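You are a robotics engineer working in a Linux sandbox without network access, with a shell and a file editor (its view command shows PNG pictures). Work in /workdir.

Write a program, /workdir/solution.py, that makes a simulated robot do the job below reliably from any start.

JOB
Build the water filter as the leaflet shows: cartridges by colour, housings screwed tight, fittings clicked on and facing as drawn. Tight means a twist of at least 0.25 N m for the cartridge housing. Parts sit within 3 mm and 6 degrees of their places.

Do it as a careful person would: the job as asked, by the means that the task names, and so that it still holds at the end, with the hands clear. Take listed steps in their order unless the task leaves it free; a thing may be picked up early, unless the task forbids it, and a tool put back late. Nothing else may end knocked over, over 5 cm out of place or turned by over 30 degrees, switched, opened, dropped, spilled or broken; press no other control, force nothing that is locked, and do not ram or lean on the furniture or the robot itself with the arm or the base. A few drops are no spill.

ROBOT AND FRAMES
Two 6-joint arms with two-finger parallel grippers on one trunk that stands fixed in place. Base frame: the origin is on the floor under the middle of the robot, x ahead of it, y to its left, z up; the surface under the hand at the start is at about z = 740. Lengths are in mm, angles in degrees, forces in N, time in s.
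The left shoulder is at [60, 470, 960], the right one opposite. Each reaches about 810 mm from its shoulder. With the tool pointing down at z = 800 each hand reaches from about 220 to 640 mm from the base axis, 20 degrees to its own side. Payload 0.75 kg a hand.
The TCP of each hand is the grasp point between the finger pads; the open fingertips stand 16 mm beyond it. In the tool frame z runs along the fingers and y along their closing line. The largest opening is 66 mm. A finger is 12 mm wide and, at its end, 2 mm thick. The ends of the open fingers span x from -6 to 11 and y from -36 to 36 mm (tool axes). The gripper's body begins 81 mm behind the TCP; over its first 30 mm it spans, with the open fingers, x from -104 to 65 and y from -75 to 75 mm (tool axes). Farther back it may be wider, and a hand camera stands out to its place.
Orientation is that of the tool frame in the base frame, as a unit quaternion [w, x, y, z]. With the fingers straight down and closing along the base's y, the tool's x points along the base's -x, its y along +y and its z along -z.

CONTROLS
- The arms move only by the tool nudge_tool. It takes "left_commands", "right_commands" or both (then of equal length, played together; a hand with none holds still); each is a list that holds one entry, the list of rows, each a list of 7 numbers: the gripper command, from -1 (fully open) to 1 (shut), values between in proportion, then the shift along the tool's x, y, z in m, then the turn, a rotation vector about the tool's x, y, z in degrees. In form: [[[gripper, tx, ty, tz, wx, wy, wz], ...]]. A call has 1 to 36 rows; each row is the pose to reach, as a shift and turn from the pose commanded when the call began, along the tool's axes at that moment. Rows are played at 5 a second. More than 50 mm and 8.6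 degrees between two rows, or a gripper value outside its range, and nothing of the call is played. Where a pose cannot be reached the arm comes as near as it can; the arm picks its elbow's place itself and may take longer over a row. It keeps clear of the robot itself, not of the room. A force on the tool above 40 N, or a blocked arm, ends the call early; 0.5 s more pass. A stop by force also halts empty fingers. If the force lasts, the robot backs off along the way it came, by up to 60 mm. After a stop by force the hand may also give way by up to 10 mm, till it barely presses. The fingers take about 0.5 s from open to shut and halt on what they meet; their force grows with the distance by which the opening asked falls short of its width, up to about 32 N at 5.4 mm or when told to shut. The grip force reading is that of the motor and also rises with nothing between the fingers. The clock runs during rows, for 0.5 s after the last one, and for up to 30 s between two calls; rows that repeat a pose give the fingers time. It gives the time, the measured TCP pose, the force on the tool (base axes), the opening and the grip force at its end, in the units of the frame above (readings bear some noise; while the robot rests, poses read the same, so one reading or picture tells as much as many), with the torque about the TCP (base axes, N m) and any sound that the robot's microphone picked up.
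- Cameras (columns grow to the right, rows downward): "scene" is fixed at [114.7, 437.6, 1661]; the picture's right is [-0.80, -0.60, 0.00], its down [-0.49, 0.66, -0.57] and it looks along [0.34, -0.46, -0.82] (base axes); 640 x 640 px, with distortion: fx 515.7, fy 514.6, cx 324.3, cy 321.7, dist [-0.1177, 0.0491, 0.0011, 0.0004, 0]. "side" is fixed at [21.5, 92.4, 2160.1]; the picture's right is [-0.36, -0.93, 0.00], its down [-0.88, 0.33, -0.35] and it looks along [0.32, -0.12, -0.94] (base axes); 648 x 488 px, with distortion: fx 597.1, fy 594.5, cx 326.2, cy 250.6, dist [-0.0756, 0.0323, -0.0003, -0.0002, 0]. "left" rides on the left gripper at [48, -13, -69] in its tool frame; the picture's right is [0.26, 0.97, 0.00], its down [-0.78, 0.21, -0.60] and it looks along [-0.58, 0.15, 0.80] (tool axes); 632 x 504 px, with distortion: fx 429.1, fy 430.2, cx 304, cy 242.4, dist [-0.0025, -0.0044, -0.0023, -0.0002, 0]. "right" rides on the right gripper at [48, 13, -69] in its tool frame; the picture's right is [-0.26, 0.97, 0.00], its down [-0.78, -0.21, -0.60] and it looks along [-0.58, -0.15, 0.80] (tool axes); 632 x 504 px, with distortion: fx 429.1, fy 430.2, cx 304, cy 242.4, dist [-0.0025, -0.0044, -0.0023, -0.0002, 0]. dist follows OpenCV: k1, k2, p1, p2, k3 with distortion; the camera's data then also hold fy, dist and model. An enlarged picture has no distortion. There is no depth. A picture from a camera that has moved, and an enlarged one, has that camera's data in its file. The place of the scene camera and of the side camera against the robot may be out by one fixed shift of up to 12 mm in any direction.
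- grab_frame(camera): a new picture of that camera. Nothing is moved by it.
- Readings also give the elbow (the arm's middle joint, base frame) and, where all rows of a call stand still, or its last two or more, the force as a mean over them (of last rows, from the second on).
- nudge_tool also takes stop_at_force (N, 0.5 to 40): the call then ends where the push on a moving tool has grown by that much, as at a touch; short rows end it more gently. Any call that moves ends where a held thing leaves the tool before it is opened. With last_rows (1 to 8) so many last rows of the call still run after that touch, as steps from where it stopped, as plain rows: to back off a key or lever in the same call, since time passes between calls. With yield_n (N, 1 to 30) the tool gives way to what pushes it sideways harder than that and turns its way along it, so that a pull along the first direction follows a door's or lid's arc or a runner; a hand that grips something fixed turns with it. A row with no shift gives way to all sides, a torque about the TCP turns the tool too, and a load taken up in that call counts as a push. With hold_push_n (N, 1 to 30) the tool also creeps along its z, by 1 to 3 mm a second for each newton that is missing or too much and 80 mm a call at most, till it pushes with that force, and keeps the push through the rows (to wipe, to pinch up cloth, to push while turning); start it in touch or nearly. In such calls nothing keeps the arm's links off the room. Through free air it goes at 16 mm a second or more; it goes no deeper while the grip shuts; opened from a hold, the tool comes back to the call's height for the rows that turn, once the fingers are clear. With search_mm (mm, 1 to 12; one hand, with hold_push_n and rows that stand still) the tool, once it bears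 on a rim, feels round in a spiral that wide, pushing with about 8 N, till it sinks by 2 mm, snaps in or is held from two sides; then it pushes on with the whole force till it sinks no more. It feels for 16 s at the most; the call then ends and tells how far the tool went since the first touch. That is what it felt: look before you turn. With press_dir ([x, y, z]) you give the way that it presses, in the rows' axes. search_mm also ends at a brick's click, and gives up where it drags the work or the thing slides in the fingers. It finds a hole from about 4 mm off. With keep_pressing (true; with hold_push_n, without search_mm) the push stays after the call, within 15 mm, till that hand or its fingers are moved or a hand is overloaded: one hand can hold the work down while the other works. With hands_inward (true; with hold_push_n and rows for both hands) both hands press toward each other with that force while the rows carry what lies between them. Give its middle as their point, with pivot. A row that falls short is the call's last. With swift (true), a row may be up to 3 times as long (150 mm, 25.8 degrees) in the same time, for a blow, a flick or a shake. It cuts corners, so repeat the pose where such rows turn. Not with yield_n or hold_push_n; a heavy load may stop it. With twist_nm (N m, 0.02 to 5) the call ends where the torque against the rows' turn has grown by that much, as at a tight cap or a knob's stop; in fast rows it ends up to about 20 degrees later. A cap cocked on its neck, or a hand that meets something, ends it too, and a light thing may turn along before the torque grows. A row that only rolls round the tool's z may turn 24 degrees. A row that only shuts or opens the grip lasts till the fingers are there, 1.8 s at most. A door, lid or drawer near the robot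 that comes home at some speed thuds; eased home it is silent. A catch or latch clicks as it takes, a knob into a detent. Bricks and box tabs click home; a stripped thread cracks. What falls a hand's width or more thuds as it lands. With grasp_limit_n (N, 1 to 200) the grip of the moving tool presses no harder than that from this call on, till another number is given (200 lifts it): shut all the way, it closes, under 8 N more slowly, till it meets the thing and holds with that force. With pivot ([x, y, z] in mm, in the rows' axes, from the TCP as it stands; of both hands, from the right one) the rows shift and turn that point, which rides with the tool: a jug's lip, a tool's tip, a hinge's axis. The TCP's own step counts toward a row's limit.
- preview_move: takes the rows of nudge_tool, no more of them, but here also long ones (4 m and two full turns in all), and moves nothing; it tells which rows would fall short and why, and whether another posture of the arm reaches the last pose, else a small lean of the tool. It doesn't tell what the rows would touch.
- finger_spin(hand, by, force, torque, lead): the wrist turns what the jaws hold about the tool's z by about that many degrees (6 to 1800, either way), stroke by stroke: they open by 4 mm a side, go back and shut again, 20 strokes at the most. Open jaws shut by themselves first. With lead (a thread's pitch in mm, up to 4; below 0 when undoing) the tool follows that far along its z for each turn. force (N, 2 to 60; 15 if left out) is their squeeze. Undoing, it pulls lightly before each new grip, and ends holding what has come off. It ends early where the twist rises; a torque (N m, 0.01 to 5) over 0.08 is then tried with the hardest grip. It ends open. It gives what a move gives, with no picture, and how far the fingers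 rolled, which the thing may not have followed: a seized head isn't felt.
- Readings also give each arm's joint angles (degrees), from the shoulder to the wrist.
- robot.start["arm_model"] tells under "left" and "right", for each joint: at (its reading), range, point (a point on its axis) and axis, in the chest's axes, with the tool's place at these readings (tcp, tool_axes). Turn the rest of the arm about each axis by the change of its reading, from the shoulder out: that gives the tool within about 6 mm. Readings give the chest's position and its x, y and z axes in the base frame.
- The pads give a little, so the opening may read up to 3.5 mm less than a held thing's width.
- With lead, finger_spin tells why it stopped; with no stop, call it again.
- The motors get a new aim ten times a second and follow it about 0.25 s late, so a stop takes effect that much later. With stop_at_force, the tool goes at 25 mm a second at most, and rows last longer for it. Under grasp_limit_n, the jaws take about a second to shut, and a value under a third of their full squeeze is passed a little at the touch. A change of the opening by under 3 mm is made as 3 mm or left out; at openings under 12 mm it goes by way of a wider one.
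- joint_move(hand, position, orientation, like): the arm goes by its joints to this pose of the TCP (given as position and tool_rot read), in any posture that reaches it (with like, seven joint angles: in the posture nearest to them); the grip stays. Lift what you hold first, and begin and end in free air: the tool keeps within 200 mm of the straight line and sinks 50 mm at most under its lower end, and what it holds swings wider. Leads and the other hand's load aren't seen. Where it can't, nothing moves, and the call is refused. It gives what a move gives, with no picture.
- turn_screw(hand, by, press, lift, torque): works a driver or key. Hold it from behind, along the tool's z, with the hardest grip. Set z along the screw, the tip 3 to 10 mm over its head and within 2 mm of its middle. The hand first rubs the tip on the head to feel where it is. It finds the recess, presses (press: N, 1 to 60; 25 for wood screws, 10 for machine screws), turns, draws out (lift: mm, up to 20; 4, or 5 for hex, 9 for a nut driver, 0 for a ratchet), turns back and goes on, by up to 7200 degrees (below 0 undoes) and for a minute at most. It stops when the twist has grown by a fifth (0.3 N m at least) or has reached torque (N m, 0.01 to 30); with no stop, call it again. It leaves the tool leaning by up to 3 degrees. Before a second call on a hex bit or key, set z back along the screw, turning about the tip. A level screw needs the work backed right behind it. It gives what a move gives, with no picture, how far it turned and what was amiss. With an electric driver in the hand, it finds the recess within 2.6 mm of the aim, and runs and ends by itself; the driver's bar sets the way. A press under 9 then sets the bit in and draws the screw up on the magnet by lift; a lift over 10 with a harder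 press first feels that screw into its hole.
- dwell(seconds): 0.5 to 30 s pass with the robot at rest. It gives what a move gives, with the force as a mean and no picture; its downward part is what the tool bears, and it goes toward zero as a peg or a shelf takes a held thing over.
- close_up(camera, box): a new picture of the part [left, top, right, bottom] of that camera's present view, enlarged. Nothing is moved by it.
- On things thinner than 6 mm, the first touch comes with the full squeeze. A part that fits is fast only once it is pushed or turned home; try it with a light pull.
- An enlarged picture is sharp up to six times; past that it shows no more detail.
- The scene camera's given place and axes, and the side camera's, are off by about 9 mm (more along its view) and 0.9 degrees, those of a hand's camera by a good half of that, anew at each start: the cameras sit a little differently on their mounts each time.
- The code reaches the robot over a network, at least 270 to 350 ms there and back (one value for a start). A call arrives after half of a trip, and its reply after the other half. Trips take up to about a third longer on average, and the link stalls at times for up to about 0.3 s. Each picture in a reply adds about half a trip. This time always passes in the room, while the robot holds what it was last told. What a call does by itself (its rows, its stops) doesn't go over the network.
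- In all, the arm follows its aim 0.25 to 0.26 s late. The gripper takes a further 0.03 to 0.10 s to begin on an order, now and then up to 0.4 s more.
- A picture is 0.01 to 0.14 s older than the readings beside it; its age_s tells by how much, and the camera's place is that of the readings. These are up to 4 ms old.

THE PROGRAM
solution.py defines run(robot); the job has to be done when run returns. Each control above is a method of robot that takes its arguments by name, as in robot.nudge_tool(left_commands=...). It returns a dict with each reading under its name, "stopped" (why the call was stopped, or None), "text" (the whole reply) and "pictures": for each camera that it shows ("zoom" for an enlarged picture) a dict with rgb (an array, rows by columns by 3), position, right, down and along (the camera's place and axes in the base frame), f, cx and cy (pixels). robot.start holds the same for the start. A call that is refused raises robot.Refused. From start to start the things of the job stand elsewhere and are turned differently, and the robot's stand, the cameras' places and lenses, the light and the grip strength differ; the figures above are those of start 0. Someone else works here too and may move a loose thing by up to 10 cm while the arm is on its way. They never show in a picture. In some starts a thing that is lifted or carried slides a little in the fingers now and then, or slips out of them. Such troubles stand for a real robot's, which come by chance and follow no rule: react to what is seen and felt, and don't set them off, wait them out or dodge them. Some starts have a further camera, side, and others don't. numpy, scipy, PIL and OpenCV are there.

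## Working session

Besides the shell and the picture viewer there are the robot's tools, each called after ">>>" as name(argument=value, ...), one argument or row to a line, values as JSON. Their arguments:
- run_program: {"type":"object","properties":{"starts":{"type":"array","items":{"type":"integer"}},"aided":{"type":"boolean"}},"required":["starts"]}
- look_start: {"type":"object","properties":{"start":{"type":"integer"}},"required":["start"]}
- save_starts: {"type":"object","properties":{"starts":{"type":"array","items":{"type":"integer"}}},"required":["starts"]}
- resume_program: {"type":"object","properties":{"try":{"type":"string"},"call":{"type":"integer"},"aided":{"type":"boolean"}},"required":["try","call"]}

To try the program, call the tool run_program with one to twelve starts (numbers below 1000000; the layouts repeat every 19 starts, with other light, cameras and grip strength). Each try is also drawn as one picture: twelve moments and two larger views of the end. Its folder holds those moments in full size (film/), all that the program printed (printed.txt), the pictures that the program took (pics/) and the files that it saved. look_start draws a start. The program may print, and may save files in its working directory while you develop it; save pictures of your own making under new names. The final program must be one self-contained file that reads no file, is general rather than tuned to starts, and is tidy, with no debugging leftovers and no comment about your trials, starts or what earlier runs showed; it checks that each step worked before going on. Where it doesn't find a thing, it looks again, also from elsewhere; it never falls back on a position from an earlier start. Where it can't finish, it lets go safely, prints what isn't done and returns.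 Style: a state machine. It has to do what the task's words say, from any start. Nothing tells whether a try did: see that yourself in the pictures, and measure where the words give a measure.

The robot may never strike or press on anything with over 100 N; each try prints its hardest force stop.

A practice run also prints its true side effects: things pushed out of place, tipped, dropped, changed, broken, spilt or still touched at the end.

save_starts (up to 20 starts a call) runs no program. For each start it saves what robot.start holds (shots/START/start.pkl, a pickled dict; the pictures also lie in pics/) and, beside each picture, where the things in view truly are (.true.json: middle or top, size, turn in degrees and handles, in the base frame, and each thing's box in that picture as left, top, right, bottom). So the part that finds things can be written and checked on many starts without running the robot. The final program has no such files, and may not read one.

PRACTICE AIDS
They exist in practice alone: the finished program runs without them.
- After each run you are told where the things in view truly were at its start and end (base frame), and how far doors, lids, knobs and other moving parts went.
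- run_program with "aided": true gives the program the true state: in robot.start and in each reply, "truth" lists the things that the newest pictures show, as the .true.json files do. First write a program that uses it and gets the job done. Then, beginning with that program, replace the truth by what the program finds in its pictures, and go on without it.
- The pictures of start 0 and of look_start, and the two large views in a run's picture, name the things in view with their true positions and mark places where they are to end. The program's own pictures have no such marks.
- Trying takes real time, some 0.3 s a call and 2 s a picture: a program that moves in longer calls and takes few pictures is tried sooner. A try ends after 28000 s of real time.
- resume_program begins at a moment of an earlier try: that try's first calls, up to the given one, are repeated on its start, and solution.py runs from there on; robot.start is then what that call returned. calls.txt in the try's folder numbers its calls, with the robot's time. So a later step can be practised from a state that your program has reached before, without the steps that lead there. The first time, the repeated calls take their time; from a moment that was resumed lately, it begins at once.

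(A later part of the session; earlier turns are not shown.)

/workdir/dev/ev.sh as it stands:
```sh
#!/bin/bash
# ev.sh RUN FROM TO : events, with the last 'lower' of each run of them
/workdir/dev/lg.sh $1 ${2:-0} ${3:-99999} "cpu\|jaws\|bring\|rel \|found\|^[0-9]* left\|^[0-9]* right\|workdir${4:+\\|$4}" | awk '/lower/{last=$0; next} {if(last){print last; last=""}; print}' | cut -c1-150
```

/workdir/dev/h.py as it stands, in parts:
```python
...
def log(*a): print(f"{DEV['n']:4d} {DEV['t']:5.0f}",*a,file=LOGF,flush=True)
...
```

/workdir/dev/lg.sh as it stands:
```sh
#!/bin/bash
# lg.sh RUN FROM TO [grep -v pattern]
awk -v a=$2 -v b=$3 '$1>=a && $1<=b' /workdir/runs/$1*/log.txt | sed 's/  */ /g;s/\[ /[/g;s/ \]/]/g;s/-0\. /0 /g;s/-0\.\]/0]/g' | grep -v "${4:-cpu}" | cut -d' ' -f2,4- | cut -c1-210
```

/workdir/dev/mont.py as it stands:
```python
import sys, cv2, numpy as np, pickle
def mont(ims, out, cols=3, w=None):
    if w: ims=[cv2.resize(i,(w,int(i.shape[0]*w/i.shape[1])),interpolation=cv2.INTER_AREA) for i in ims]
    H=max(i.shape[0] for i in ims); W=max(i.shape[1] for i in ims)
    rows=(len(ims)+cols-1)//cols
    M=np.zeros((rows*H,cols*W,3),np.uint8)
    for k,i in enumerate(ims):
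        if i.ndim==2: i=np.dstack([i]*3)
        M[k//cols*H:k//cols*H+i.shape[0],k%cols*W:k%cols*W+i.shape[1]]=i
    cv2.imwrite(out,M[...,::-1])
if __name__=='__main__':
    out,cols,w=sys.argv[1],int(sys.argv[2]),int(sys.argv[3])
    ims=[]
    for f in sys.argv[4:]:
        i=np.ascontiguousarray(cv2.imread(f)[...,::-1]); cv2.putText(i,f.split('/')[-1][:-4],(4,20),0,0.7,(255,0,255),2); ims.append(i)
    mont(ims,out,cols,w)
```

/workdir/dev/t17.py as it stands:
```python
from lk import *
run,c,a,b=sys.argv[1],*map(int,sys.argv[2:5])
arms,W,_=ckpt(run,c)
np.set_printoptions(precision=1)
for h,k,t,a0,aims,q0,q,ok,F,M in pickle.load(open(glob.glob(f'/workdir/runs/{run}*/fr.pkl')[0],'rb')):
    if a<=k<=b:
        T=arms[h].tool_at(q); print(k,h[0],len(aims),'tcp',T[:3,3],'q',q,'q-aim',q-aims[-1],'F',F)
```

>>> run_program(
  starts=[19,39,21,22],
)

```text
start 19: the program ran to its end; ended at 2502 s after 1102 calls; force stops 0; side effects: none; picture: runs/044_start19/film.png
truly, at the start (base frame, mm): water filter base middle [476.0, -105.0, 770.0], turned -91.0 degrees; housing seal middle [561.0, 290.0, 766.0], turned -90.0 degrees; sediment cartridge middle [367.0, -6.0, 782.0], turned -4.0 degrees; cartridge plug middle [367.0, 388.0, 750.0], turned 34.0 degrees; housing seal middle [561.0, 222.0, 766.0], turned -90.0 degrees; carbon cartridge middle [280.0, -57.0, 782.0], turned 133.0 degrees; cartridge plug middle [602.0, -50.0, 750.0], turned 104.0 degrees; housing seal middle [560.0, 154.0, 766.0], turned -90.0 degrees; resin cartridge middle [385.0, 201.0, 782.0], turned 116.0 degrees; cartridge plug middle [602.0, 26.0, 750.0], turned 173.0 degrees; inlet strainer middle [632.0, 155.0, 748.0], turned 127.0 degrees; chrome collar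 middle [351.0, -156.0, 744.0], turned 79.0 degrees; chrome collar middle [752.0, -374.0, 744.0], turned -45.0 degrees; cartridge housing middle [559.0, -374.0, 796.0], turned -98.0 degrees; cartridge housing middle [573.0, -541.0, 768.0], turned -63.0 degrees; cartridge housing middle [444.0, -333.0, 768.0], turned 60.0 degrees
truly, at the end (base frame, mm): water filter base middle [465.0, -106.0, 770.0], turned -90.0 degrees; housing seal middle [466.0, -107.0, 772.0], turned -85.0 degrees; sediment cartridge middle [466.0, -23.0, 827.0], turned 38.0 degrees; cartridge plug middle [465.0, -23.0, 870.0], turned -44.0 degrees; housing seal middle [466.0, -190.0, 772.0], turned 17.0 degrees; carbon cartridge middle [465.0, -106.0, 827.0], turned 174.0 degrees; cartridge plug middle [465.0, -191.0, 870.0], turned 116.0 degrees; housing seal middle [466.0, -22.0, 772.0], turned -98.0 degrees; resin cartridge middle [465.0, -191.0, 827.0], turned -92.0 degrees; cartridge plug middle [465.0, -106.0, 870.0], turned -177.0 degrees; inlet strainer middle [495.0, 46.0, 783.0], turned 69.0 degrees; chrome collar middle [496.0, -258.0, 774.0], turned 168.0 degrees; chrome collar middle [436.0, -258.0, 774.0], turned 24.0 degrees; cartridge housing middle [465.0, -22.0, 831.0], turned -57.0 degrees; cartridge housing middle [466.0, -190.0, 831.0], turned -78.0 degrees; cartridge housing middle [465.0, -106.0, 831.0], turned 143.0 degrees
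Setback: the housing is not where it was.
The water filter is built.
seated 19 of 19 calls 1102

start 39: the program ran to its end; ended at 2182 s after 945 calls; force stops 0; side effects: none; picture: runs/044_start39/film.png
truly, at the start (base frame, mm): water filter base middle [475.0, -112.0, 770.0], turned -86.0 degrees; housing seal middle [562.0, 333.0, 766.0], turned -103.0 degrees; sediment cartridge middle [334.0, 100.0, 782.0], turned 41.0 degrees; cartridge plug middle [616.0, 71.0, 750.0], turned 173.0 degrees; housing seal middle [547.0, 267.0, 766.0], turned -103.0 degrees; carbon cartridge middle [278.0, 32.0, 782.0], turned -9.0 degrees; cartridge plug middle [395.0, 271.0, 750.0], turned 67.0 degrees; housing seal middle [531.0, 201.0, 766.0], turned -103.0 degrees; resin cartridge middle [367.0, 174.0, 782.0], turned -112.0 degrees; cartridge plug middle [351.0, -23.0, 750.0], turned -143.0 degrees; inlet strainer middle [307.0, 203.0, 751.0], turned -156.0 degrees; chrome collar middle [320.0, -436.0, 744.0], turned 66.0 degrees; chrome collar middle [290.0, -268.0, 744.0], turned -60.0 degrees; cartridge housing middle [603.0, -371.0, 768.0], turned -92.0 degrees; cartridge housing middle [655.0, -497.0, 768.0], turned -160.0 degrees; cartridge housing middle [502.0, -347.0, 796.0], turned -96.0 degrees
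truly, at the end (base frame, mm): water filter base middle [469.0, -115.0, 770.0], turned -85.0 degrees; housing seal middle [476.0, -199.0, 772.0], turned -9.0 degrees; sediment cartridge middle [462.0, -32.0, 827.0], turned 25.0 degrees; cartridge plug middle [477.0, -199.0, 870.0], turned 176.0 degrees; housing seal middle [462.0, -31.0, 772.0], turned -77.0 degrees; carbon cartridge middle [468.0, -116.0, 827.0], turned -84.0 degrees; cartridge plug middle [468.0, -115.0, 870.0], turned -84.0 degrees; housing seal middle [468.0, -115.0, 772.0], turned -60.0 degrees; resin cartridge middle [476.0, -199.0, 827.0], turned -100.0 degrees; cartridge plug middle [462.0, -32.0, 870.0], turned -179.0 degrees; chrome collar middle [320.0, -436.0, 744.0], turned 66.0 degrees; chrome collar middle [512.0, -264.0, 774.0], turned -177.0 degrees; cartridge housing middle [476.0, -199.0, 831.0], turned -123.0 degrees; cartridge housing middle [469.0, -115.0, 831.0], turned -174.0 degrees; cartridge housing middle [461.0, -32.0, 831.0], turned -41.0 degrees; inlet elbow middle [484.0, 47.0, 792.0], turned -85.0 degrees
Setback: the hand is held up.
Setback: a pose is out of reach.
Setback: a pose is out of reach.
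Setback: a pose is out of reach.
Setback: a pose is out of reach.
Setback: a pose is out of reach.
Setback: a pose is out of reach.
Setback: a pose is out of reach.
Setback: a pose is out of reach.
Setback: a pose is out of reach.
Setback: a pose is out of reach.
Setback: a pose is out of reach.
Setback: a pose is out of reach.
Setback: a pose is out of reach.
Not done: step 8: collar, step 8: collar, step 9: faucet, step 9: cap.
seated 15 of 19 calls 945

start 21: the program ran to its end; ended at 3359 s after 1353 calls; force stops 0; side effects: none; picture: runs/044_start21/film.png
truly, at the start (base frame, mm): water filter base middle [540.0, 0.0, 770.0], turned -90.0 degrees; housing seal middle [589.0, 420.0, 766.0], turned -70.0 degrees; sediment cartridge middle [448.0, 234.0, 782.0], turned 110.0 degrees; cartridge plug middle [350.0, 323.0, 750.0], turned 119.0 degrees; housing seal middle [612.0, 356.0, 766.0], turned -70.0 degrees; carbon cartridge middle [336.0, 160.0, 782.0], turned 112.0 degrees; cartridge plug middle [420.0, 437.0, 750.0], turned 4.0 degrees; housing seal middle [635.0, 292.0, 766.0], turned -70.0 degrees; resin cartridge middle [330.0, 401.0, 782.0], turned 151.0 degrees; cartridge plug middle [387.0, 104.0, 750.0], turned 102.0 degrees; inlet strainer middle [415.0, 306.0, 751.0], turned -17.0 degrees; chrome collar middle [323.0, -59.0, 744.0], turned -80.0 degrees; chrome collar middle [415.0, -89.0, 744.0], turned 157.0 degrees; cartridge housing middle [603.0, -257.0, 768.0], turned 78.0 degrees; cartridge housing middle [654.0, -423.0, 768.0], turned -179.0 degrees; cartridge housing middle [501.0, -231.0, 768.0], turned -11.0 degrees
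truly, at the end (base frame, mm): water filter base middle [537.0, -1.0, 770.0], turned -91.0 degrees; housing seal middle [537.0, -85.0, 772.0], turned -67.0 degrees; sediment cartridge middle [538.0, 82.0, 827.0], turned 89.0 degrees; cartridge plug middle [539.0, 83.0, 870.0], turned -150.0 degrees; housing seal middle [537.0, -1.0, 772.0], turned -58.0 degrees; carbon cartridge middle [537.0, -1.0, 827.0], turned 171.0 degrees; cartridge plug middle [538.0, -1.0, 870.0], turned 14.0 degrees; housing seal middle [538.0, 83.0, 772.0], turned -72.0 degrees; resin cartridge middle [537.0, -85.0, 827.0], turned -10.0 degrees; cartridge plug middle [537.0, -85.0, 870.0], turned 112.0 degrees; inlet strainer middle [569.0, 150.0, 783.0], turned -128.0 degrees; chrome collar middle [505.0, -153.0, 774.0], turned -60.0 degrees; chrome collar middle [566.0, -154.0, 774.0], turned 128.0 degrees; cartridge housing middle [538.0, 83.0, 831.0], turned 99.0 degrees; cartridge housing middle [537.0, -1.0, 831.0], turned 170.0 degrees; cartridge housing middle [536.0, -85.0, 831.0], turned -144.0 degrees
Setback: there is no way to move the cap.
Setback: there is no way to move the cap.
Setback: there is no way to move the cap.
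Setback: there is no way to move the cap.
Setback: there is no way to move the cap.
Setback: there is no way to move the cap.
Not done: step 9: cap.
seated 18 of 19 calls 1353

start 22: the program ran to its end; ended at 1360 s after 591 calls; force stops 0; side effects: none; picture: runs/044_start22/film.png
truly, at the start (base frame, mm): water filter base middle [540.0, 50.0, 770.0], turned -90.0 degrees; housing seal middle [564.0, 426.0, 766.0], turned -92.0 degrees; sediment cartridge middle [386.0, 279.0, 782.0], turned -96.0 degrees; cartridge plug middle [633.0, 529.0, 750.0], turned 112.0 degrees; housing seal middle [562.0, 358.0, 766.0], turned -92.0 degrees; carbon cartridge middle [380.0, 121.0, 782.0], turned -83.0 degrees; cartridge plug middle [323.0, 395.0, 750.0], turned 0.0 degrees; housing seal middle [560.0, 290.0, 766.0], turned -92.0 degrees; resin cartridge middle [423.0, 350.0, 782.0], turned -30.0 degrees; cartridge plug middle [437.0, 188.0, 750.0], turned 31.0 degrees; inlet strainer middle [416.0, 451.0, 751.0], turned -6.0 degrees; chrome collar middle [315.0, -30.0, 744.0], turned 30.0 degrees; chrome collar middle [346.0, -254.0, 744.0], turned 80.0 degrees; cartridge housing middle [671.0, -147.0, 768.0], turned -76.0 degrees; cartridge housing middle [675.0, -307.0, 768.0], turned 157.0 degrees; cartridge housing middle [520.0, -209.0, 768.0], turned -35.0 degrees
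truly, at the end (base frame, mm): water filter base middle [539.0, 49.0, 770.0], turned -90.0 degrees; housing seal middle [539.0, 133.0, 772.0], turned 101.0 degrees; sediment cartridge middle [539.0, 133.0, 827.0], turned -119.0 degrees; cartridge plug middle [540.0, 50.0, 870.0], turned 43.0 degrees; housing seal middle [538.0, -35.0, 772.0], turned 151.0 degrees; carbon cartridge middle [539.0, 49.0, 827.0], turned 167.0 degrees; cartridge plug middle [539.0, 133.0, 870.0], turned -94.0 degrees; housing seal middle [539.0, 50.0, 772.0], turned 165.0 degrees; resin cartridge middle [539.0, -35.0, 827.0], turned -140.0 degrees; cartridge plug middle [539.0, -35.0, 870.0], turned 41.0 degrees; inlet strainer middle [416.0, 451.0, 751.0], turned -6.0 degrees; chrome collar middle [315.0, -30.0, 744.0], turned 30.0 degrees; chrome collar middle [346.0, -254.0, 744.0], turned 80.0 degrees; cartridge housing middle [701.0, 606.0, 768.0], turned -51.0 degrees; cartridge housing middle [538.0, -35.0, 831.0], turned -178.0 degrees; cartridge housing middle [539.0, 49.0, 831.0], turned 173.0 degrees
Setback: the hand is held up.
Setback: the housing is not seen in the fingers.
Setback: the housing is not seen in the fingers.
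Setback: the housing is not seen in the fingers.
Setback: the housing is not seen in the fingers.
Setback: the housing is not seen in the fingers.
Setback: the housing is not seen in the fingers.
Setback: the housing is not seen in the fingers.
Setback: the housing is not seen in the fingers.
Setback: the housing is not seen in the fingers.
Setback: the housing is not seen in the fingers.
Not done: step 5: housing, step 6: strainer, step 7: elbow, step 7: gauge, step 8: collar, step 8: collar, step 9: faucet, step 9: cap.
seated 11 of 19 calls 591
```

```bash
cd /workdir; cat > dev/sm.sh <<'E'
#!/bin/bash
# sm.sh RUNPREFIX : summary of mishaps, presses and audit
for d in /workdir/runs/$1*/; do echo == $(basename $d) $(grep -h END $d/log.txt) "seal presses $(grep -c pressed $d/log.txt)" "transfers $(grep -c TRANSFER $d/log.txt)"; grep -h "MISHAP\|topped\|Error\|thud\|crack" $d/log.txt | sed 's/  */ /g' | cut -c1-120; grep -h AUDIT $d/log.txt | sed 's/[][]/ /g' | awk '{printf "%s q%s d%.1f z%s yaw %s | ", $4, substr($5,2), sqrt($7*$7+$8*$8), $9, $12} END {print ""}'; done
E
chmod +x dev/sm.sh; dev/sm.sh 044
```

```text
== 044_start19 1102 2502 END seated 19 mishaps 1 seal presses 0 transfers 28
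 436 966 MISHAP pick the housing is not where it was
 596 1334 !! stopped in row 6 (right hand): it sank and bears again, or is held from two sides; the commanded pose is no
 835 1870 topped elbow left lean 20 click True [ 1.1 -3. 0.7] [ 9.1 -8.3 17. ]
 899 2029 topped gauge left lean 10 click True [ 3.4 -0.2 0.6] [ 7. -7.3 18.7]
cap q0.84 d0.3 z-0.1 yaw 0. | faucet q0.75 d0.4 z0.1 yaw 0.5 | gauge q0.76 d0.7 z-0.8 yaw -0.8 | elbow q0.88 d1.1 z-1.2 yaw 0.6 | 
== 044_start21 1353 3359 END seated 18 mishaps 6 seal presses 2 transfers 23
 735 1750 topped elbow left lean 20 click True [ 1. -4.3 1.3] [ 9.6 -6.7 17. ]
 797 1912 topped gauge left lean 0 click True [ 0.9 -0. 0.4] [ 4.2 -1.3 16. ]
 939 2240 MISHAP choose there is no way to move the cap
 954 2281 MISHAP choose there is no way to move the cap
1024 2473 MISHAP choose there is no way to move the cap
1127 2744 MISHAP choose there is no way to move the cap
1229 3009 MISHAP choose there is no way to move the cap
1329 3266 MISHAP choose there is no way to move the cap
faucet q0.75 d2.1 z-1.1 yaw -1.1 | gauge q0.81 d1.0 z-1.1 yaw -0.2 | elbow q0.91 d0.9 z-1. yaw -0.6 | 
== 044_start22 591 1360 END seated 11 mishaps 11 seal presses 2 transfers 13
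 541 1268 MISHAP mount the hand is held up
 546 1285 MISHAP set_down the housing is not seen in the fingers
 550 1290 MISHAP set_down the housing is not seen in the fingers
 554 1296 MISHAP set_down the housing is not seen in the fingers
 558 1301 MISHAP set_down the housing is not seen in the fingers
 562 1307 MISHAP set_down the housing is not seen in the fingers
 566 1312 MISHAP set_down the housing is not seen in the fingers
 570 1318 MISHAP set_down the housing is not seen in the fingers
 574 1324 MISHAP set_down the housing is not seen in the fingers
 578 1329 MISHAP set_down the housing is not seen in the fingers
 582 1335 MISHAP set_down the housing is not seen in the fingers

== 044_start39 945 2182 END seated 15 mishaps 14 seal presses 1 transfers 24
 75 207 MISHAP pick the hand is held up
 269 654 !! stopped in row 6 (right hand): it sank and bears again, or is held from two sides; the commanded pose is now
 788 1807 topped elbow left lean 19 click True [ 2.3 -2.5 2.1] [ 7. -5.8 15.9]
 874 2027 topped gauge left lean 10 click True [ 0.6 -2.7 1.2] [ 6.9 -6. 21. ]
 910 2106 MISHAP release a pose is out of reach
 912 2109 MISHAP recover a pose is out of reach
 914 2112 MISHAP recover a pose is out of reach
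 916 2114 MISHAP recover a pose is out of reach
 918 2117 MISHAP recover a pose is out of reach
 920 2119 MISHAP recover a pose is out of reach
 922 2122 MISHAP recover a pose is out of reach
 924 2125 MISHAP recover a pose is out of reach
 926 2127 MISHAP recover a pose is out of reach
 928 2130 MISHAP recover a pose is out of reach
 930 2132 MISHAP recover a pose is out of reach
 932 2135 MISHAP recover a pose is out of reach
 934 2138 MISHAP recover a pose is out of reach
gauge q0.78 d1.3 z0.7 yaw -1.2 | elbow q0.90 d0.5 z0.4 yaw -0.2 | 
```

```bash
cd /workdir/dev; ./lg.sh 044_start39 880 914 "cpu\|host\|rel" | cut -c1-150; python3 t17.py 044_start39 $(ls ../runs/044_start39/c0* | tail -1 | sed 's/.*c0\(.*\).pkl/\1/') 907 911 | sed 's/  */ /g'; ./lg.sh 044_start39 70 84 "cpu\|found\|^[0-9]* left\|^[0-9]* right"| cut -c1-150; python3 t17.py 044_start39 $(ls ../runs/044_start39/c0* | head -1 | sed 's/.*c0\(.*\).pkl/\1/') 72 76 | sed 's/  */ /g'; echo; ./lg.sh 044_start22 525 552 cpu | cut -c1-150;  python3 t17.py 044_start22 $(ls ../runs/044_start22/c0* | tail -2 | head -1 | sed 's/.*c0\(.*\).pkl/\1/') 535 546 | sed 's/  */ /g'; echo; ./ev.sh 044_start21 860 1030 "host\|load\|lower"
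```

```text
882 jaws 48 -> 47.5 [0 -0.2 0.]
884 observe collar q0.76 s1.00 n1 [0.5 0.5 0.4 -0.1 0 0.1]
887 jaws 0 -> 34.8 [0. -0.5 -0.4]
889 load collar q0.86 s0.93 [0.1 -0.1 0 -0.1 0. 0.] w 34.8
892 load collar q0.83 s0.93 [0.1 0. 0. 0.1 -0.1 0] w 34.8
893 bring [0. 0. 29.8] miss [-0.9 0.9 0.8 0 0.2 0] n 1
894 load collar q0.83 s0.93 [0 0 0. 0.1 0 0.] w 34.8
897 bring [0. 0. 27.3] miss [-0.6 1.2 -0.9 0 0.1 0.1] n 3
898 lower 20.9 F0.0 [-1.1 1.6 24. 0.1 0.1 0] F [2.7 0.1 12.] w 34.8
899 lower 15.4 F0.0 [-0.2 -0.1 18.9 0. 0. -0.2] F [-6.9 -1.4 8.4] w 34.8
901 load collar q0.26/0.84 s0.92 [1.1 -0.4 0.2 -7.8 -14.7 0] w 34.8
902 bring [0. 0. 27.3] miss [-1.6 0.3 0.3 -0.2 -0.1 0.1] n 1
903 lower 22.1 F0.0 [1.1 0.5 23.7 0.1 0. 0.3] F [-11.8 -2.9 1.1] w 34.8
904 lower 16.6 F0.0 [0.3 -0.7 12.2 0.4 -0.1 -0.5] F [18.8 5.3 2.5] w 34.8
905 lower 11.1 F0.0 [0.7 -0.6 11.4 -0.1 0.2 -0.1] F [-13.4 -2. 1.7] w 34.8
906 lower 5.6 F0.0 [0.9 -0.6 6. -0.1 -0.1 -0.2] F [1.7 -0.3 1.7] w 34.8
907 lower 0.1 F0.0 [0.4 -0.5 0.6 0.1 0.1 0.2] F [-9.1 -2.2 4.3] w 34.8
908 lower -2.0 F0.0 [0.5 -0.5 0.5 0.2 0. 0.2] F [0.5 -0.5 7.3] w 34.8
910 jaws 48 -> 47.5 [0 -0.1 -0.5]
910 RECOVER
912 jaws 59.8 -> 59.7 [0.4 -0.1 0.2]
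912 MISHAP recover a pose is out of reach
912 RECOVER
914 jaws 66.0 -> 65.9 [0.7 -0.2 3.3]
914 MISHAP recover a pose is out of reach
914 RECOVER
907 r 3 tcp [ 516.6 -273.4 788.3] q [ 13.7 63.4 44.1 26.9 100.1 -145.5] q-aim [-0.2 0.6 -0.6 -0.1 0.5 0. ] F [-9.1 -2.2 4.3]
908 r 3 tcp [ 516.7 -273.4 788.2] q [ 13.7 63.5 44. 26.9 100.1 -145.6] q-aim [-0.2 0.4 -0.7 -0. 0.7 -0.1] F [ 0.5 -0.5 7.3]
909 r 1 tcp [ 516.6 -273.5 788.5] q [ 13.7 63.5 44. 26.9 100.2 -145.6] q-aim [-0.1 1. 0. -0.1 0.1 -0. ] F [-9.5 0.1 -0.1]
910 r 4 tcp [ 516.6 -273.6 788. ] q [ 13.6 63.5 44.1 27. 100.1 -145.7] q-aim [-0.1 1.1 0.1 -0. 0. -0.2] F [10.5 2.4 3. ]
911 r 1 tcp [ 515.9 -273.9 788.5] q [ 13.6 63.5 44.2 27. 100.3 -145.7] q-aim [-0.1 1.4 0.2 -0.1 0.2 -0.1] F [-10. -2.9 0.3]
70 scene True q0.94 s1.00 [-6.3 -1.6 22.2 0.7 -0.6 -0.5]
70 left [1.1 0.1 -0.6 -1.7 -1.2 -2.4 -2.8 -1.4 -1.2 0. -0.2 0.2 0 -2.2 -0.7 0. 0.2 0]
70 right [0.3 0.3 -0.2 -3.2 1.1 3.7 -3.7 -2.6 -1.8 0.6 0.1 0.2 0. 2.2 -0.2 -0.2 -0.1 0.]
70 TRANSFER seal left from [551. 261. 765.] tilt 0 at 1 lean 25 w 6 -> SEAT [470. -34. 789.] tilt 0 lean 25 cost 1.3
71 jaws 14 -> 14.6 [-0.8 1.3 -0.6]
73 observe seal q0.84 s0.59 n1 [-0.2 0. 0.7 0. 0 -0.1]
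75 MISHAP pick the hand is held up
75 RECOVER
77 jaws 26.3 -> 26.5 [0. -0.1 0.]
83 locate q0.88 s1.27 [-0.1 -0.4 -0.4 -0.1 0.3 0] 
83 TRANSFER seal left from [551. 261. 766.] tilt 0 at 1 lean 25 w 6 -> SEAT [470. -34. 789.] tilt 0 lean 25 cost 1.3
84 jaws 14 -> 14.3 [-1.4 -0.8 0]
72 l 19 tcp [533.5 297.8 814.8] q [ 9.1 42.4 76.3 28.2 69.8 71.4] q-aim [-0.5 -0.3 1.9 -0.3 0.1 -0.5] F [-8.9 1.3 1.2]
74 l 6 tcp [533.2 283.6 791.1] q [10.7 45.1 76.1 29. 66.7 71.2] q-aim [ 0. 0.7 -0.2 -0.2 -0.2 0. ] F [-1.5 0.8 1.7]
75 l 5 tcp [535.9 276.9 778.9] q [11.3 46.7 75.7 29.8 64.8 70.9] q-aim [-0.5 0.3 -1.2 -0.1 0.5 0.2] F [ 6.1 3.4 13.1]
76 l 1 tcp [535.7 276.8 779.1] q [11.2 46.8 75.6 29.9 64.9 71. ] q-aim [-0.1 1. -0. -0.1 0.3 0.2] F [-6.2 2.5 3.5]

525 jaws 62.0 -> 62.0 [0. 1.1 0.1]
527 observe housing q0.61 s0.66 n11 [-3.9 -1.6 -3. 0 4. -179.4]
527 TRANSFER housing left from [396. -86. 764.] tilt 88 at 54 lean 38 w 50.5 -> SEAT [545. 138. 778.] tilt 0 lean 50 cost 2.0
529 jaws 62.0 -> 62.0 [0.6 0.2 0]
531 observe housing q0.62 s0.86 n11 [-0.7 -4.8 4.7 -2.1 7.8 -0.4]
534 jaws 0 -> 49.8 [0.8 -1. -0.1]
536 load housing q0.45/0.72 s0.85 [-0.2 -4.2 -0.9 0.7 0 0.1] w 49.8
538 load housing q0.60/0.63 s0.82 [0.5 -0.3 0 0.2 -0.4 0] w 49.8
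538 host base q0.95 s0.19 n1 [1.5 -1.1 0.5 0.1 0. -0.1]
538 rel [-3.3 0.5 121.8 0 0.5 0]
539 bring [0. 0. 107.] miss [0 -0.1 1. -0.1 -0.1 -0.1] n 1
540 load housing q0.63/0.64 s0.85 [-0.3 -0.1 -0.1 0 0.1 0] w 49.8
540 host base q0.95 s0.19 n1 [1.6 -0.2 0.6 0.2 0. -0.1]
540 rel [-0.4 -1. 107.7 -0.2 0. -0.1]
541 MISHAP mount the hand is held up
541 RECOVER
546 load housing q0.20/0.39 s0.81 [0. 0. 0. 0. 0. 0.] w 49.5
546 MISHAP set_down the housing is not seen in the fingers
546 RECOVER
550 load housing q0.16/0.42 s0.81 [0. 0. 0. 0. 0. 0.] w 49.5
550 MISHAP set_down the housing is not seen in the fingers
550 RECOVER
535 l 6 tcp [397.6 -89. 797.9] q [ 49.5 57.5 55.6 45.9 48.1 -57.5] q-aim [-0. 3.5 -0.3 -0.6 -0.2 0.3] F [ 7.8 -9. -5.2]
537 l 35 tcp [544.9 145.2 963.1] q [17.9 42.3 56.8 54.2 79.9 92.5] q-aim [ 0.2 0.8 -0.1 -0.2 0.2 0. ] F [-8.2 2.9 -1.6]
539 l 4 tcp [547.6 144.8 949.3] q [17.9 43.3 57.6 54.6 78.5 90.6] q-aim [-0.2 0.3 -0.2 -0.3 0.3 0. ] F [1.9 0.2 1. ]
541 l 14 tcp [538.3 108.7 901.4] q [20.8 47.1 62.3 61.9 70.9 79.1] q-aim [ 2.8 -2.9 -0.9 3.9 0.4 -1. ] F [ 2.4 -14.6 24.2]
542 l 1 tcp [537.8 108.8 901.3] q [20.8 47.2 62.4 62. 71. 79.2] q-aim [ 0.1 1.1 0.1 -0.2 0.3 0. ] F [-3.4 -7.4 8.9]
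543 l 11 tcp [542.9 119.6 945.2] q [19.9 44.2 58.2 58. 75.6 87.1] q-aim [-0.8 4.4 1.3 -1.7 -0.5 -0.2] F [-0.4 -0.9 -4.1]
545 l 51 tcp [661.1 590.2 824. ] q [ -3.2 43.5 84. -69.4 32.1 -79.8] q-aim [-0.8 1. 0.2 -0.4 0.8 -0.7] F [-7.3 -0.4 1.1]

888 PIN faucet q0.77 s3.39 [0.5 0.1 1.3 0.2 0.1 30.1]
888 TRANSFER faucet right from [531. -313. 817.] tilt 0 at 80 lean 20 w 10.8 -> SEAT [566. -150. 779.] tilt 0 lean 20 cost 1.5
891 observe faucet q0.00 s0.00 n0 [-503.9 313.2 -751.7 -0.2 -0.1 -30.]
918 locate q0.74 s0.37 [-0.3 0 0.3 -0.2 0 -0.4] 
918 PIN faucet q0.77 s3.71 [-0.9 -0.3 1. -0.1 0.4 -0.6]
918 TRANSFER faucet right from [565. -178. 845.] tilt 0 at 80 lean 30 w 10.8 -> SEAT [566. -150. 779.] tilt 0 lean 30 cost 1.7
922 observe faucet q0.00 s0.00 n0 [-537.5 178.2 -780. 0.4 -0.3 90.6]
925 PUSH
931 !! heard: snap
939 locate q0.78 s0.44 [-0.2 -0.3 0 -0.1 0.1 -0.2] 
939 MISHAP choose there is no way to move the cap
939 RECOVER
945 locate q0.70 s0.38 [-0.6 0. 0.2 0 0.1 -0.2] 
945 SEARCH
954 locate q0.78 s0.94 [0.2 -1.3 0.4 -0.1 0.2 -0.3] 
954 check cap False q0.13 s0.46 [-1.4 -1.5 -1.1 0. 0 0.]
954 find [('cap', [661.0, -63.0, 752.0])]
954 MISHAP choose there is no way to move the cap
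954 RECOVER
959 locate q0.76 s0.43 [0. 0.3 0 0.1 0.1 -0.3] 
959 SEARCH
2473 q0.71 s0.62 [-0.1 -2.4 0.6 0 0.2 -0.1] moved
2473 cap False q0.13 s0.16 [1.4 -0.4 -1. 0 0 0.]
2473 [('cap', [661.0, -62.0, 752.0])]
2473 choose there is no way to move the cap
2473
2497 q0.79 s0.48 [0.2 2. 0.1 0.2 -0.4 -0.2] moved
2497
```

```bash
cd /workdir; dev/lg.sh 044_start22 495 527 "cpu\|jaws\|bring" | cut -c1-150; dev/lg.sh 044_start19 428 460 "cpu\|jaws\|bring" | cut -c1-150; python3 dev/mont.py v/a.jpg 4 380 runs/044_start22/p05[1-4][0-9]{obs,look}*.jpg runs/044_start19/p0436*
```

```text
495 turn (9, False) [12 10 6 3 8 14 17 17 26] F [-9.2 4.2 2.] lean 35.0 [543.6 53.5 882.3] [3.2 3.2 -1.1]
500 turn (0, True) [63] F [10.2 -11.8 0.3] lean 35.0 [543.6 53.2 882.3] [-1.2 1.3 -0.1]
507 locate q0.86 s0.83 [0.9 -0.8 0.2 0 0.1 0.1] 
507 TRANSFER housing right from [680. -137. 766.] tilt 91 at 59 lean 42 w 50.5 -> table [400. -148. 768.] tilt 90 lean 15 cost 10.0
511 observe housing q0.52 s0.51 n11 [-1.7 5.4 1.1 2.8 -8.2 0.3]
519 load housing q0.68/0.70 s0.41 [-0.3 0.5 0.3 0.2 0. 0.] w 50.2
521 load housing q0.74 s0.50 [-0.3 0.1 0.3 -0.2 0. -0.1] w 50.2
523 lower -3.0 F0.0 [1.1 1.4 0.4 0.5 -0.1 -0.2] F [-4.2 -3.6 5.5] w 50.2
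527 observe housing q0.61 s0.66 n11 [-3.9 -1.6 -3. 0 4. -179.4]
527 TRANSFER housing left from [396. -86. 764.] tilt 88 at 54 lean 38 w 50.5 -> SEAT [545. 138. 778.] tilt 0 lean 50 cost 2.0
432 locate q0.66 s0.85 [-8.6 0 0.6 0. 0.1 2.6] moved
432 TRANSFER housing right from [445. -328. 768.] tilt 90 at 54 lean 35 w 50.5 -> SEAT [466. -100. 778.] tilt 0 lean 55 cost 2.5
436 observe housing q0.29 s0.79 n5 [-2.6 -2.7 -0.2 -0.2 -0.4 1.1]
436 MISHAP pick the housing is not where it was
436 RECOVER
443 locate q0.71 s0.71 [1.9 -0.2 1.2 0.1 0 -0.2] moved
443 SEARCH
451 locate q0.87 s1.14 [-0.9 0.5 0.1 -0.1 0.2 0.1] 
451 check housing False q0.23 s0.34 [-1.3 -0.7 0. -0.4 0.3 0.]
451 find [('housing', [443.0, -331.0, 768.0])]
451 TRANSFER housing right from [443. -331. 768.] tilt 90 at 54 lean 35 w 50.5 -> SEAT [468. -100. 778.] tilt 0 lean 55 cost 2.5
454 observe housing q0.48 s0.79 n11 [-0.9 1. -0.3 0.1 0.2 0.3]
```

View /workdir/v/a.jpg

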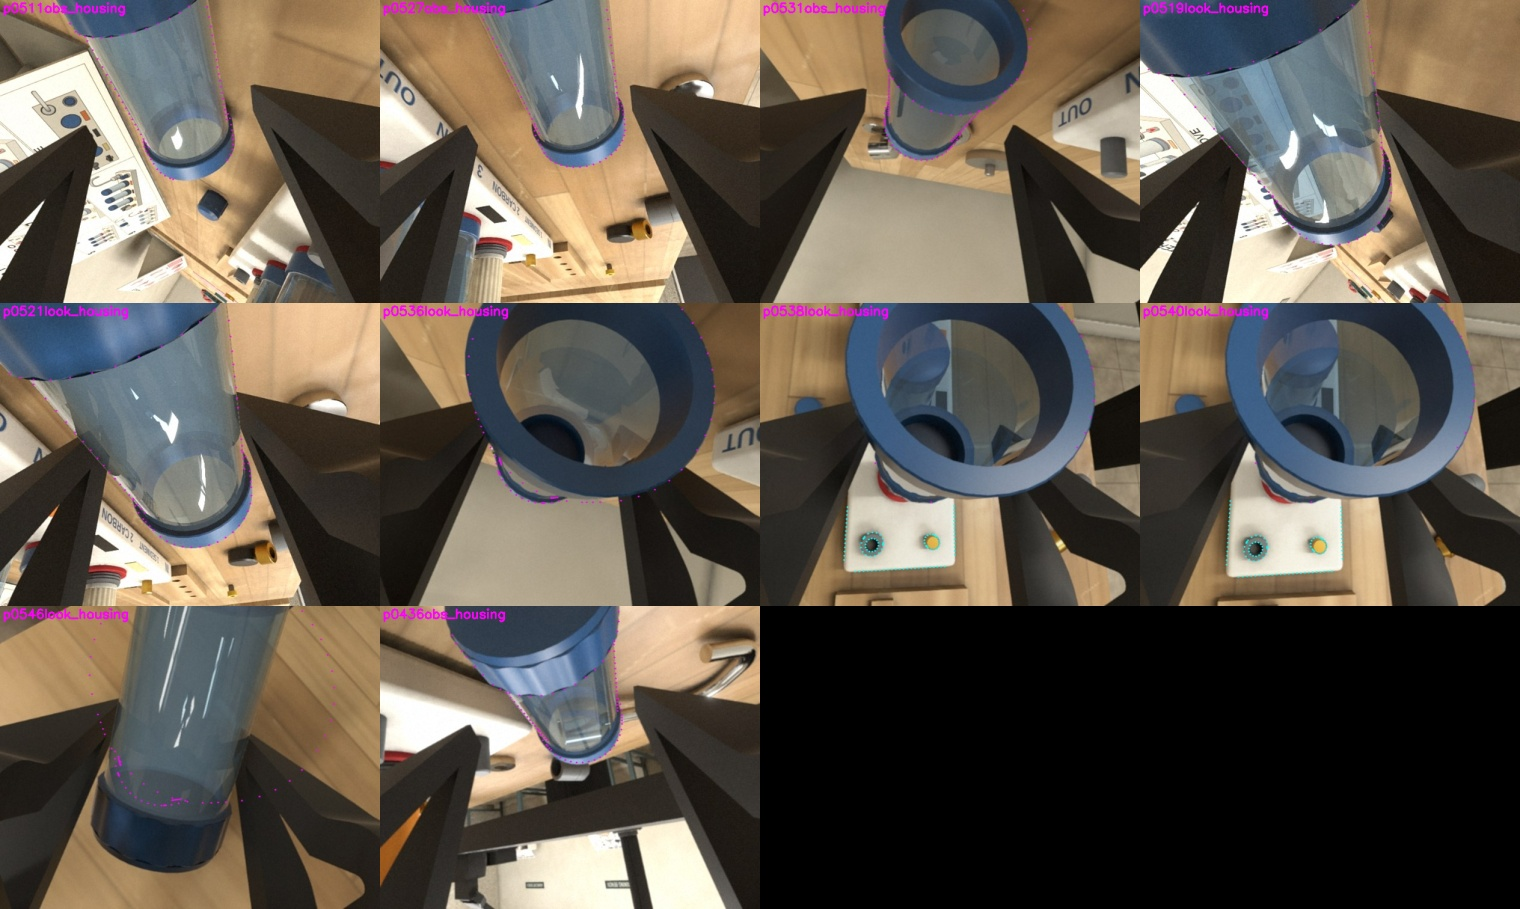

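```bash
cd /workdir/dev; cat ../src/b_shapes.py | sed -n 1,237p
```

```text
# ---------------------------------------------------------------- colours

# A tint is log(red / green), log(blue / green) and log brightness, all against the wood of the table.
# A colour is a band between two tints: its ends, its half width and its range of brightness.
WOOD = np.array([0.21, -0.33, 4.9])
TINTS = {
    "any": (0, 0, 0, 0.1, 9, -9, 9),
    "pale": (-0.15, 0.16, 0, -0.04, 0.1, -0.7, 9),
    "wood": (-0.07, 0.07, 0.04, -0.09, 0.09, -0.7, 0.5),
    "dark": (0, 0, 0, 0.1, 9, -9, -0.5),
    "red": (0.5, 0.22, 1.6, 0.25, 0.27, -9, 9),
    "green": (-0.48, -0.02, -0.6, -0.5, 0.22, -9, 9),
    "blue": (-0.38, 0.52, -1.0, 1.0, 0.16, -9, 9),
    "yellow": (-0.12, -0.33, 0.08, -1.3, 0.16, -0.9, 9),
    "brass": (0.0, -0.3, 0.15, -1.0, 0.17, -9, 9),
    "orange": (0.25, -0.35, 0.45, -1.0, 0.17, -9, 9),
    "white": (-0.23, 0.33, -0.15, 0.22, 0.1, 0.1, 9),
    "dial": (-0.2, 0.3, -0.02, 0.04, 0.1, 0.1, 9),
    "grey": (-0.23, 0.33, -0.16, 0.25, 0.1, -1.3, 0.25),
    "black": (-0.2, 0.3, 0.0, 0.03, 0.13, -9, -0.5),
    "glass": (-0.2, 0.26, -0.5, 0.6, 0.1, -1.2, 0.3),
    "chrome": (-0.22, 0.32, -0.09, 0.14, 0.08, -1.3, 9),
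}
COLOURS = list(TINTS)
BANDS = np.array(list(TINTS.values()), np.float32)


def tint(rgb):
    red, green, blue = np.moveaxis(np.log(rgb + np.float32(6)), -1, 0)
    return np.stack([red - green, blue - green, (red + green + blue) / 3], -1)


def likeness(tints, colour):
    """How well tints match a colour, given by its number: from 0 to 1."""
    u0, v0, u1, v1, width, low, high = np.moveaxis(BANDS[colour], -1, 0)
    u, v, level = tints[..., 0] - u0, tints[..., 1] - v0, tints[..., 2]
    du, dv = u1 - u0, v1 - v0
    t = np.clip((u * du + v * dv) / (du * du + dv * dv), 0, 1)
    off = ((u - t * du) ** 2 + (v - t * dv) ** 2) / width ** 2
    return np.clip(np.minimum(level - low, high - level) * 4 + 0.5, 0, 1) / (1 + off ** 3)


# ---------------------------------------------------------------- shapes

class Cylinder:
    """A solid or hollow cylinder along the z of its frame."""

    def __init__(self, frame, radius, low, high, bore=0.0):
        self.into = inverse(frame @ pose(Z * (low + high) / 2))
        self.radius, self.half, self.bore = radius, (high - low) / 2, bore
        self.points = self.surface(9.0)

    def distance(self, points):
        p = apply(self.into, points)
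        out = np.hypot(p[..., 0], p[..., 1])
        a, b = np.maximum(out - self.radius, self.bore - out if self.bore else -99), abs(p[..., 2]) - self.half
        return np.hypot(np.maximum(a, 0), np.maximum(b, 0)) + np.minimum(np.maximum(a, b), 0)

    def crossing(self, points, eye, grow):
        """At which share of the way from each point to the eye the solid ends; 0 if it is not in the way."""
        p = apply(self.into, points)
        d = apply(self.into, eye) - p + 1e-7
        a, b = dot(d[:, :2], d[:, :2]), dot(p[:, :2], d[:, :2])
        square = b * b - a * (dot(p[:, :2], p[:, :2]) - (self.radius + grow) ** 2)
        root = np.sqrt(np.maximum(square, 0))
        ends = (np.array([[-1], [1]]) * (self.half + grow) - p[:, 2]) / d[:, 2]
        enter = np.maximum(np.maximum((-b - root) / a, ends.min(0)), 0)
        leave = np.minimum(np.minimum((-b + root) / a, ends.max(0)), 1)
        hit = (square > 0) & (enter < leave)
        if self.bore:
            widest = np.maximum(*(norm(p[:, :2] + d[:, :2] * t[:, None]) for t in (enter, leave)))
            hit &= widest > self.bore - grow
        return leave * hit

    def surface(self, spacing, depth=0.0):
        count = max(6, int(2 * np.pi * self.radius / spacing))
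        ring = about(2, np.arange(count) * 360 / count)[..., 0] * (self.radius - depth)
        half = max(self.half - depth / 2, 0)
        points = [ring + Z * z for z in np.linspace(-half, half, int(2 * half / spacing) + 2)]
        if not self.bore:
            points += [ring[::2] * 0.55 + Z * z for z in (-half, half)]
        return apply(inverse(self.into), np.vstack(points))


class Hull:
    """The convex hull of some corners."""

    def __init__(self, corners):
        self.corners = np.array(corners, float)
        self.planes = np.unique(ConvexHull(self.corners).equations.round(5), axis=0)
        self.points = self.surface(9.0)

    @classmethod
    def box(cls, xs, ys, zs):
        return cls([(x, y, z) for x in xs for y in ys for z in zs])

    def distance(self, points):
        return (points @ self.planes[:, :3].T + self.planes[:, 3]).max(-1)

    def crossing(self, points, eye, grow):
        height = points @ self.planes[:, :3].T + self.planes[:, 3] - grow
        rate = (eye - points) @ self.planes[:, :3].T + 1e-7
        enter = np.where(rate < 0, -height / rate, 0).max(1)
        leave = np.where(rate > 0, -height / rate, 1).min(1)
        return leave * (np.maximum(enter, 0) < np.minimum(leave, 1))

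    def surface(self, spacing):
        points = []
        for i, a in enumerate(self.corners):
            for b in self.corners[:i]:
                points.append(np.linspace(a, b, int(norm(a - b) / spacing) + 2))
        points = np.vstack(points)
        points = points[self.distance(points) > -0.5]
        order = np.argsort(norm(points[:, None] - self.corners).min(1), kind="stable")
        first = np.unique(np.floor(points[order] / spacing), axis=0, return_index=True)[1]
        return points[order][first]


class Shape:
    """A rigid thing: edges and coloured marks by which it is seen, and solids that hide and collide."""

    def __init__(self, spacing=3.0, solids=()):
        self.spacing = spacing
        self.solids, self._rims, self._limbs, self._marks = list(solids), [], [], []

    def _count(self, length, least):
        return max(least, int(length / self.spacing))

    def mark(self, points, colour):
        """Points on or just under the surface that show a colour."""
        self._marks.append(np.c_[points, np.full(len(points), COLOURS.index(colour))])
        return self

    def rim(self, points, along, faces, outward, colour, crease, convex=True):
        """Edge points between two faces; a crease shows even where it is no outline."""
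        columns = [points, along, *faces, outward, [COLOURS.index(colour), crease, convex]]
        self._rims.append(np.stack([np.broadcast_to(c, points.shape) for c in columns], 1))

    def limb(self, a, b, radii, colour, least=1, facing=np.zeros(3)):
        """The two outlines of a cone from a to b, where they face the given way."""
        length = norm(b - a)
        count = self._count(length, least)
        t = (np.arange(count)[:, None] + 0.5) / count
        slope = (radii[0] - radii[1]) / np.hypot(length, radii[0] - radii[1])
        for side in (1, -1):
            data = np.hstack([radii[0] + t * (radii[1] - radii[0]), t * 0 + slope, t * 0 + side])
            columns = [a + t * (b - a), unit(b - a), facing, data, [COLOURS.index(colour)] * 3]
            self._limbs.append(np.stack([np.broadcast_to(c, data.shape) for c in columns], 1))

    def lathe(self, profile, colour, frame=np.eye(4), creases=(), bore=0.0):
        """A turned body; the profile is (radius, height) from below, round the outside, to above."""
        profile = np.array(profile, float)
        steps = np.diff(profile, axis=0)
        normals = unit(np.c_[steps[:, 1], -steps[:, 0]])
        axis = frame[:3, 2]
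        for i, (radius, height) in enumerate(profile[1:-1], 1):
            count = self._count(2 * np.pi * round(radius), 14)
            out = about(2, 5 + np.arange(count) * 360 / count)[..., 0] @ frame[:3, :3].T
            faces = [out * n[0] + axis * n[1] for n in normals[i - 1:i + 1]]
            convex = steps[i - 1, 0] * steps[i, 1] > steps[i - 1, 1] * steps[i, 0]
            self.rim(apply(frame, Z * height) + out * radius, np.cross(axis, out), faces,
                     faces[0] + faces[1], colour, i in creases, convex)
        for a, b in zip(profile, profile[1:]):
            if b[1] - a[1] > 1.6:
                self.limb(apply(frame, Z * a[1]), apply(frame, Z * b[1]), (a[0], b[0]), colour)
                self.solids.append(Cylinder(frame, (a[0] + b[0]) / 2, a[1], b[1], bore))
                self.mark(self.solids[-1].surface(self.spacing * 2, 2.8), colour)
        return self

    def tube(self, path, radius, colour):
        path = np.array(path, float)
        for a, b in zip(path, path[1:]):
            self.limb(a, b, (radius, radius), colour)
            self.solids.append(Cylinder(pose(a, align(Z, b - a)), radius, 0, norm(b - a)))
            self.mark(np.linspace(a, b, int(norm(b - a) / 1.5)), colour)
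        return self

    def patch(self, corners, colour):
        """A flat marking, its corners anticlockwise."""
        corners = np.array(corners, float)
        up = unit(np.cross(corners[1] - corners[0], corners[2] - corners[1]))
        for a, b in zip(corners, np.roll(corners, -1, 0)):
            count = self._count(norm(b - a), 3)
            points = a + (np.arange(count)[:, None] + 1) / (count + 1) * (b - a)
            self.rim(points, unit(b - a), (up, up), np.cross(unit(b - a), up), colour, True)
            self.mark(points + 5 * np.cross(up, unit(b - a)), colour)
        return self

    def block(self, xs, ys, zs, colour):
        """A box with the four edges of its top."""
        corners = np.array([(xs[i], ys[j], zs[1]) for i, j in ((0, 0), (1, 0), (1, 1), (0, 1))], float)
        for a, b in zip(corners, np.roll(corners, -1, 0)):
            out = np.cross(unit(b - a), Z)
            points = np.linspace(a, b, self._count(norm(b - a), 3) + 2)[1:-1]
            self.rim(points, unit(b - a), (Z, out), Z + out, colour, True)
        self.solids.append(Hull.box(xs, ys, zs))
        return self

    def finish(self):
        self.rims = np.concatenate(self._rims or [np.zeros((0, 6, 3))]).transpose(1, 0, 2)
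        self.limbs = np.concatenate(self._limbs or [np.zeros((0, 5, 3))]).transpose(1, 0, 2)
        self.marks = np.concatenate(self._marks or [np.zeros((0, 4))])
        self.cloud = np.vstack([solid.points for solid in self.solids])
        self.centre = (self.cloud.min(0) + self.cloud.max(0)) / 2
        self.size = norm(self.cloud - self.centre).max()
        return self

    def distance(self, points):
        return np.min([solid.distance(points) for solid in self.solids], 0)

    def crossing(self, points, eye, grow):
        return np.max([solid.crossing(points, eye, grow) for solid in self.solids], 0)

    def hides(self, points, eye, grow):
        return self.crossing(points, eye, grow) > 0

    def edges(self, eye):
        """All edge samples: place, tangent, outward, colour, and whether the eye sees them."""
        points, along, first, second, outward, flags = self.rims
        front = [dot(eye - points, face) > 0 for face in (first, second)]
        shown = ((front[0] != front[1]) & (flags[:, 2] > 0)) | (front[0] & front[1] & (flags[:, 1] > 0))
        middle, axis, facing, data, colour = self.limbs
        radius, slope, side = data.T[..., None]
        level = dot(eye - middle, axis)[:, None]
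        toward = eye - middle - axis * level
        flat = np.sqrt(1 - slope ** 2)
        cosine = (radius - slope * level / flat) / (norm(toward)[:, None] + 1e-9)
        sine = np.sqrt(np.maximum(1 - cosine ** 2, 0))
        out = unit(toward) * cosine + np.cross(axis, unit(toward)) * sine * side
        points = np.vstack([points, middle + out * radius])
        shown = np.r_[shown, (sine[:, 0] > 0) & (dot(out, facing) >= 0)]
        shown[shown] = ~self.hides(points[shown], eye, -0.4)
        return (points, np.vstack([along, axis * flat - out * slope]),
                np.vstack([outward, out * flat + axis * slope]),
                np.r_[flags[:, 0], colour[:, 0]].astype(int), shown)
```

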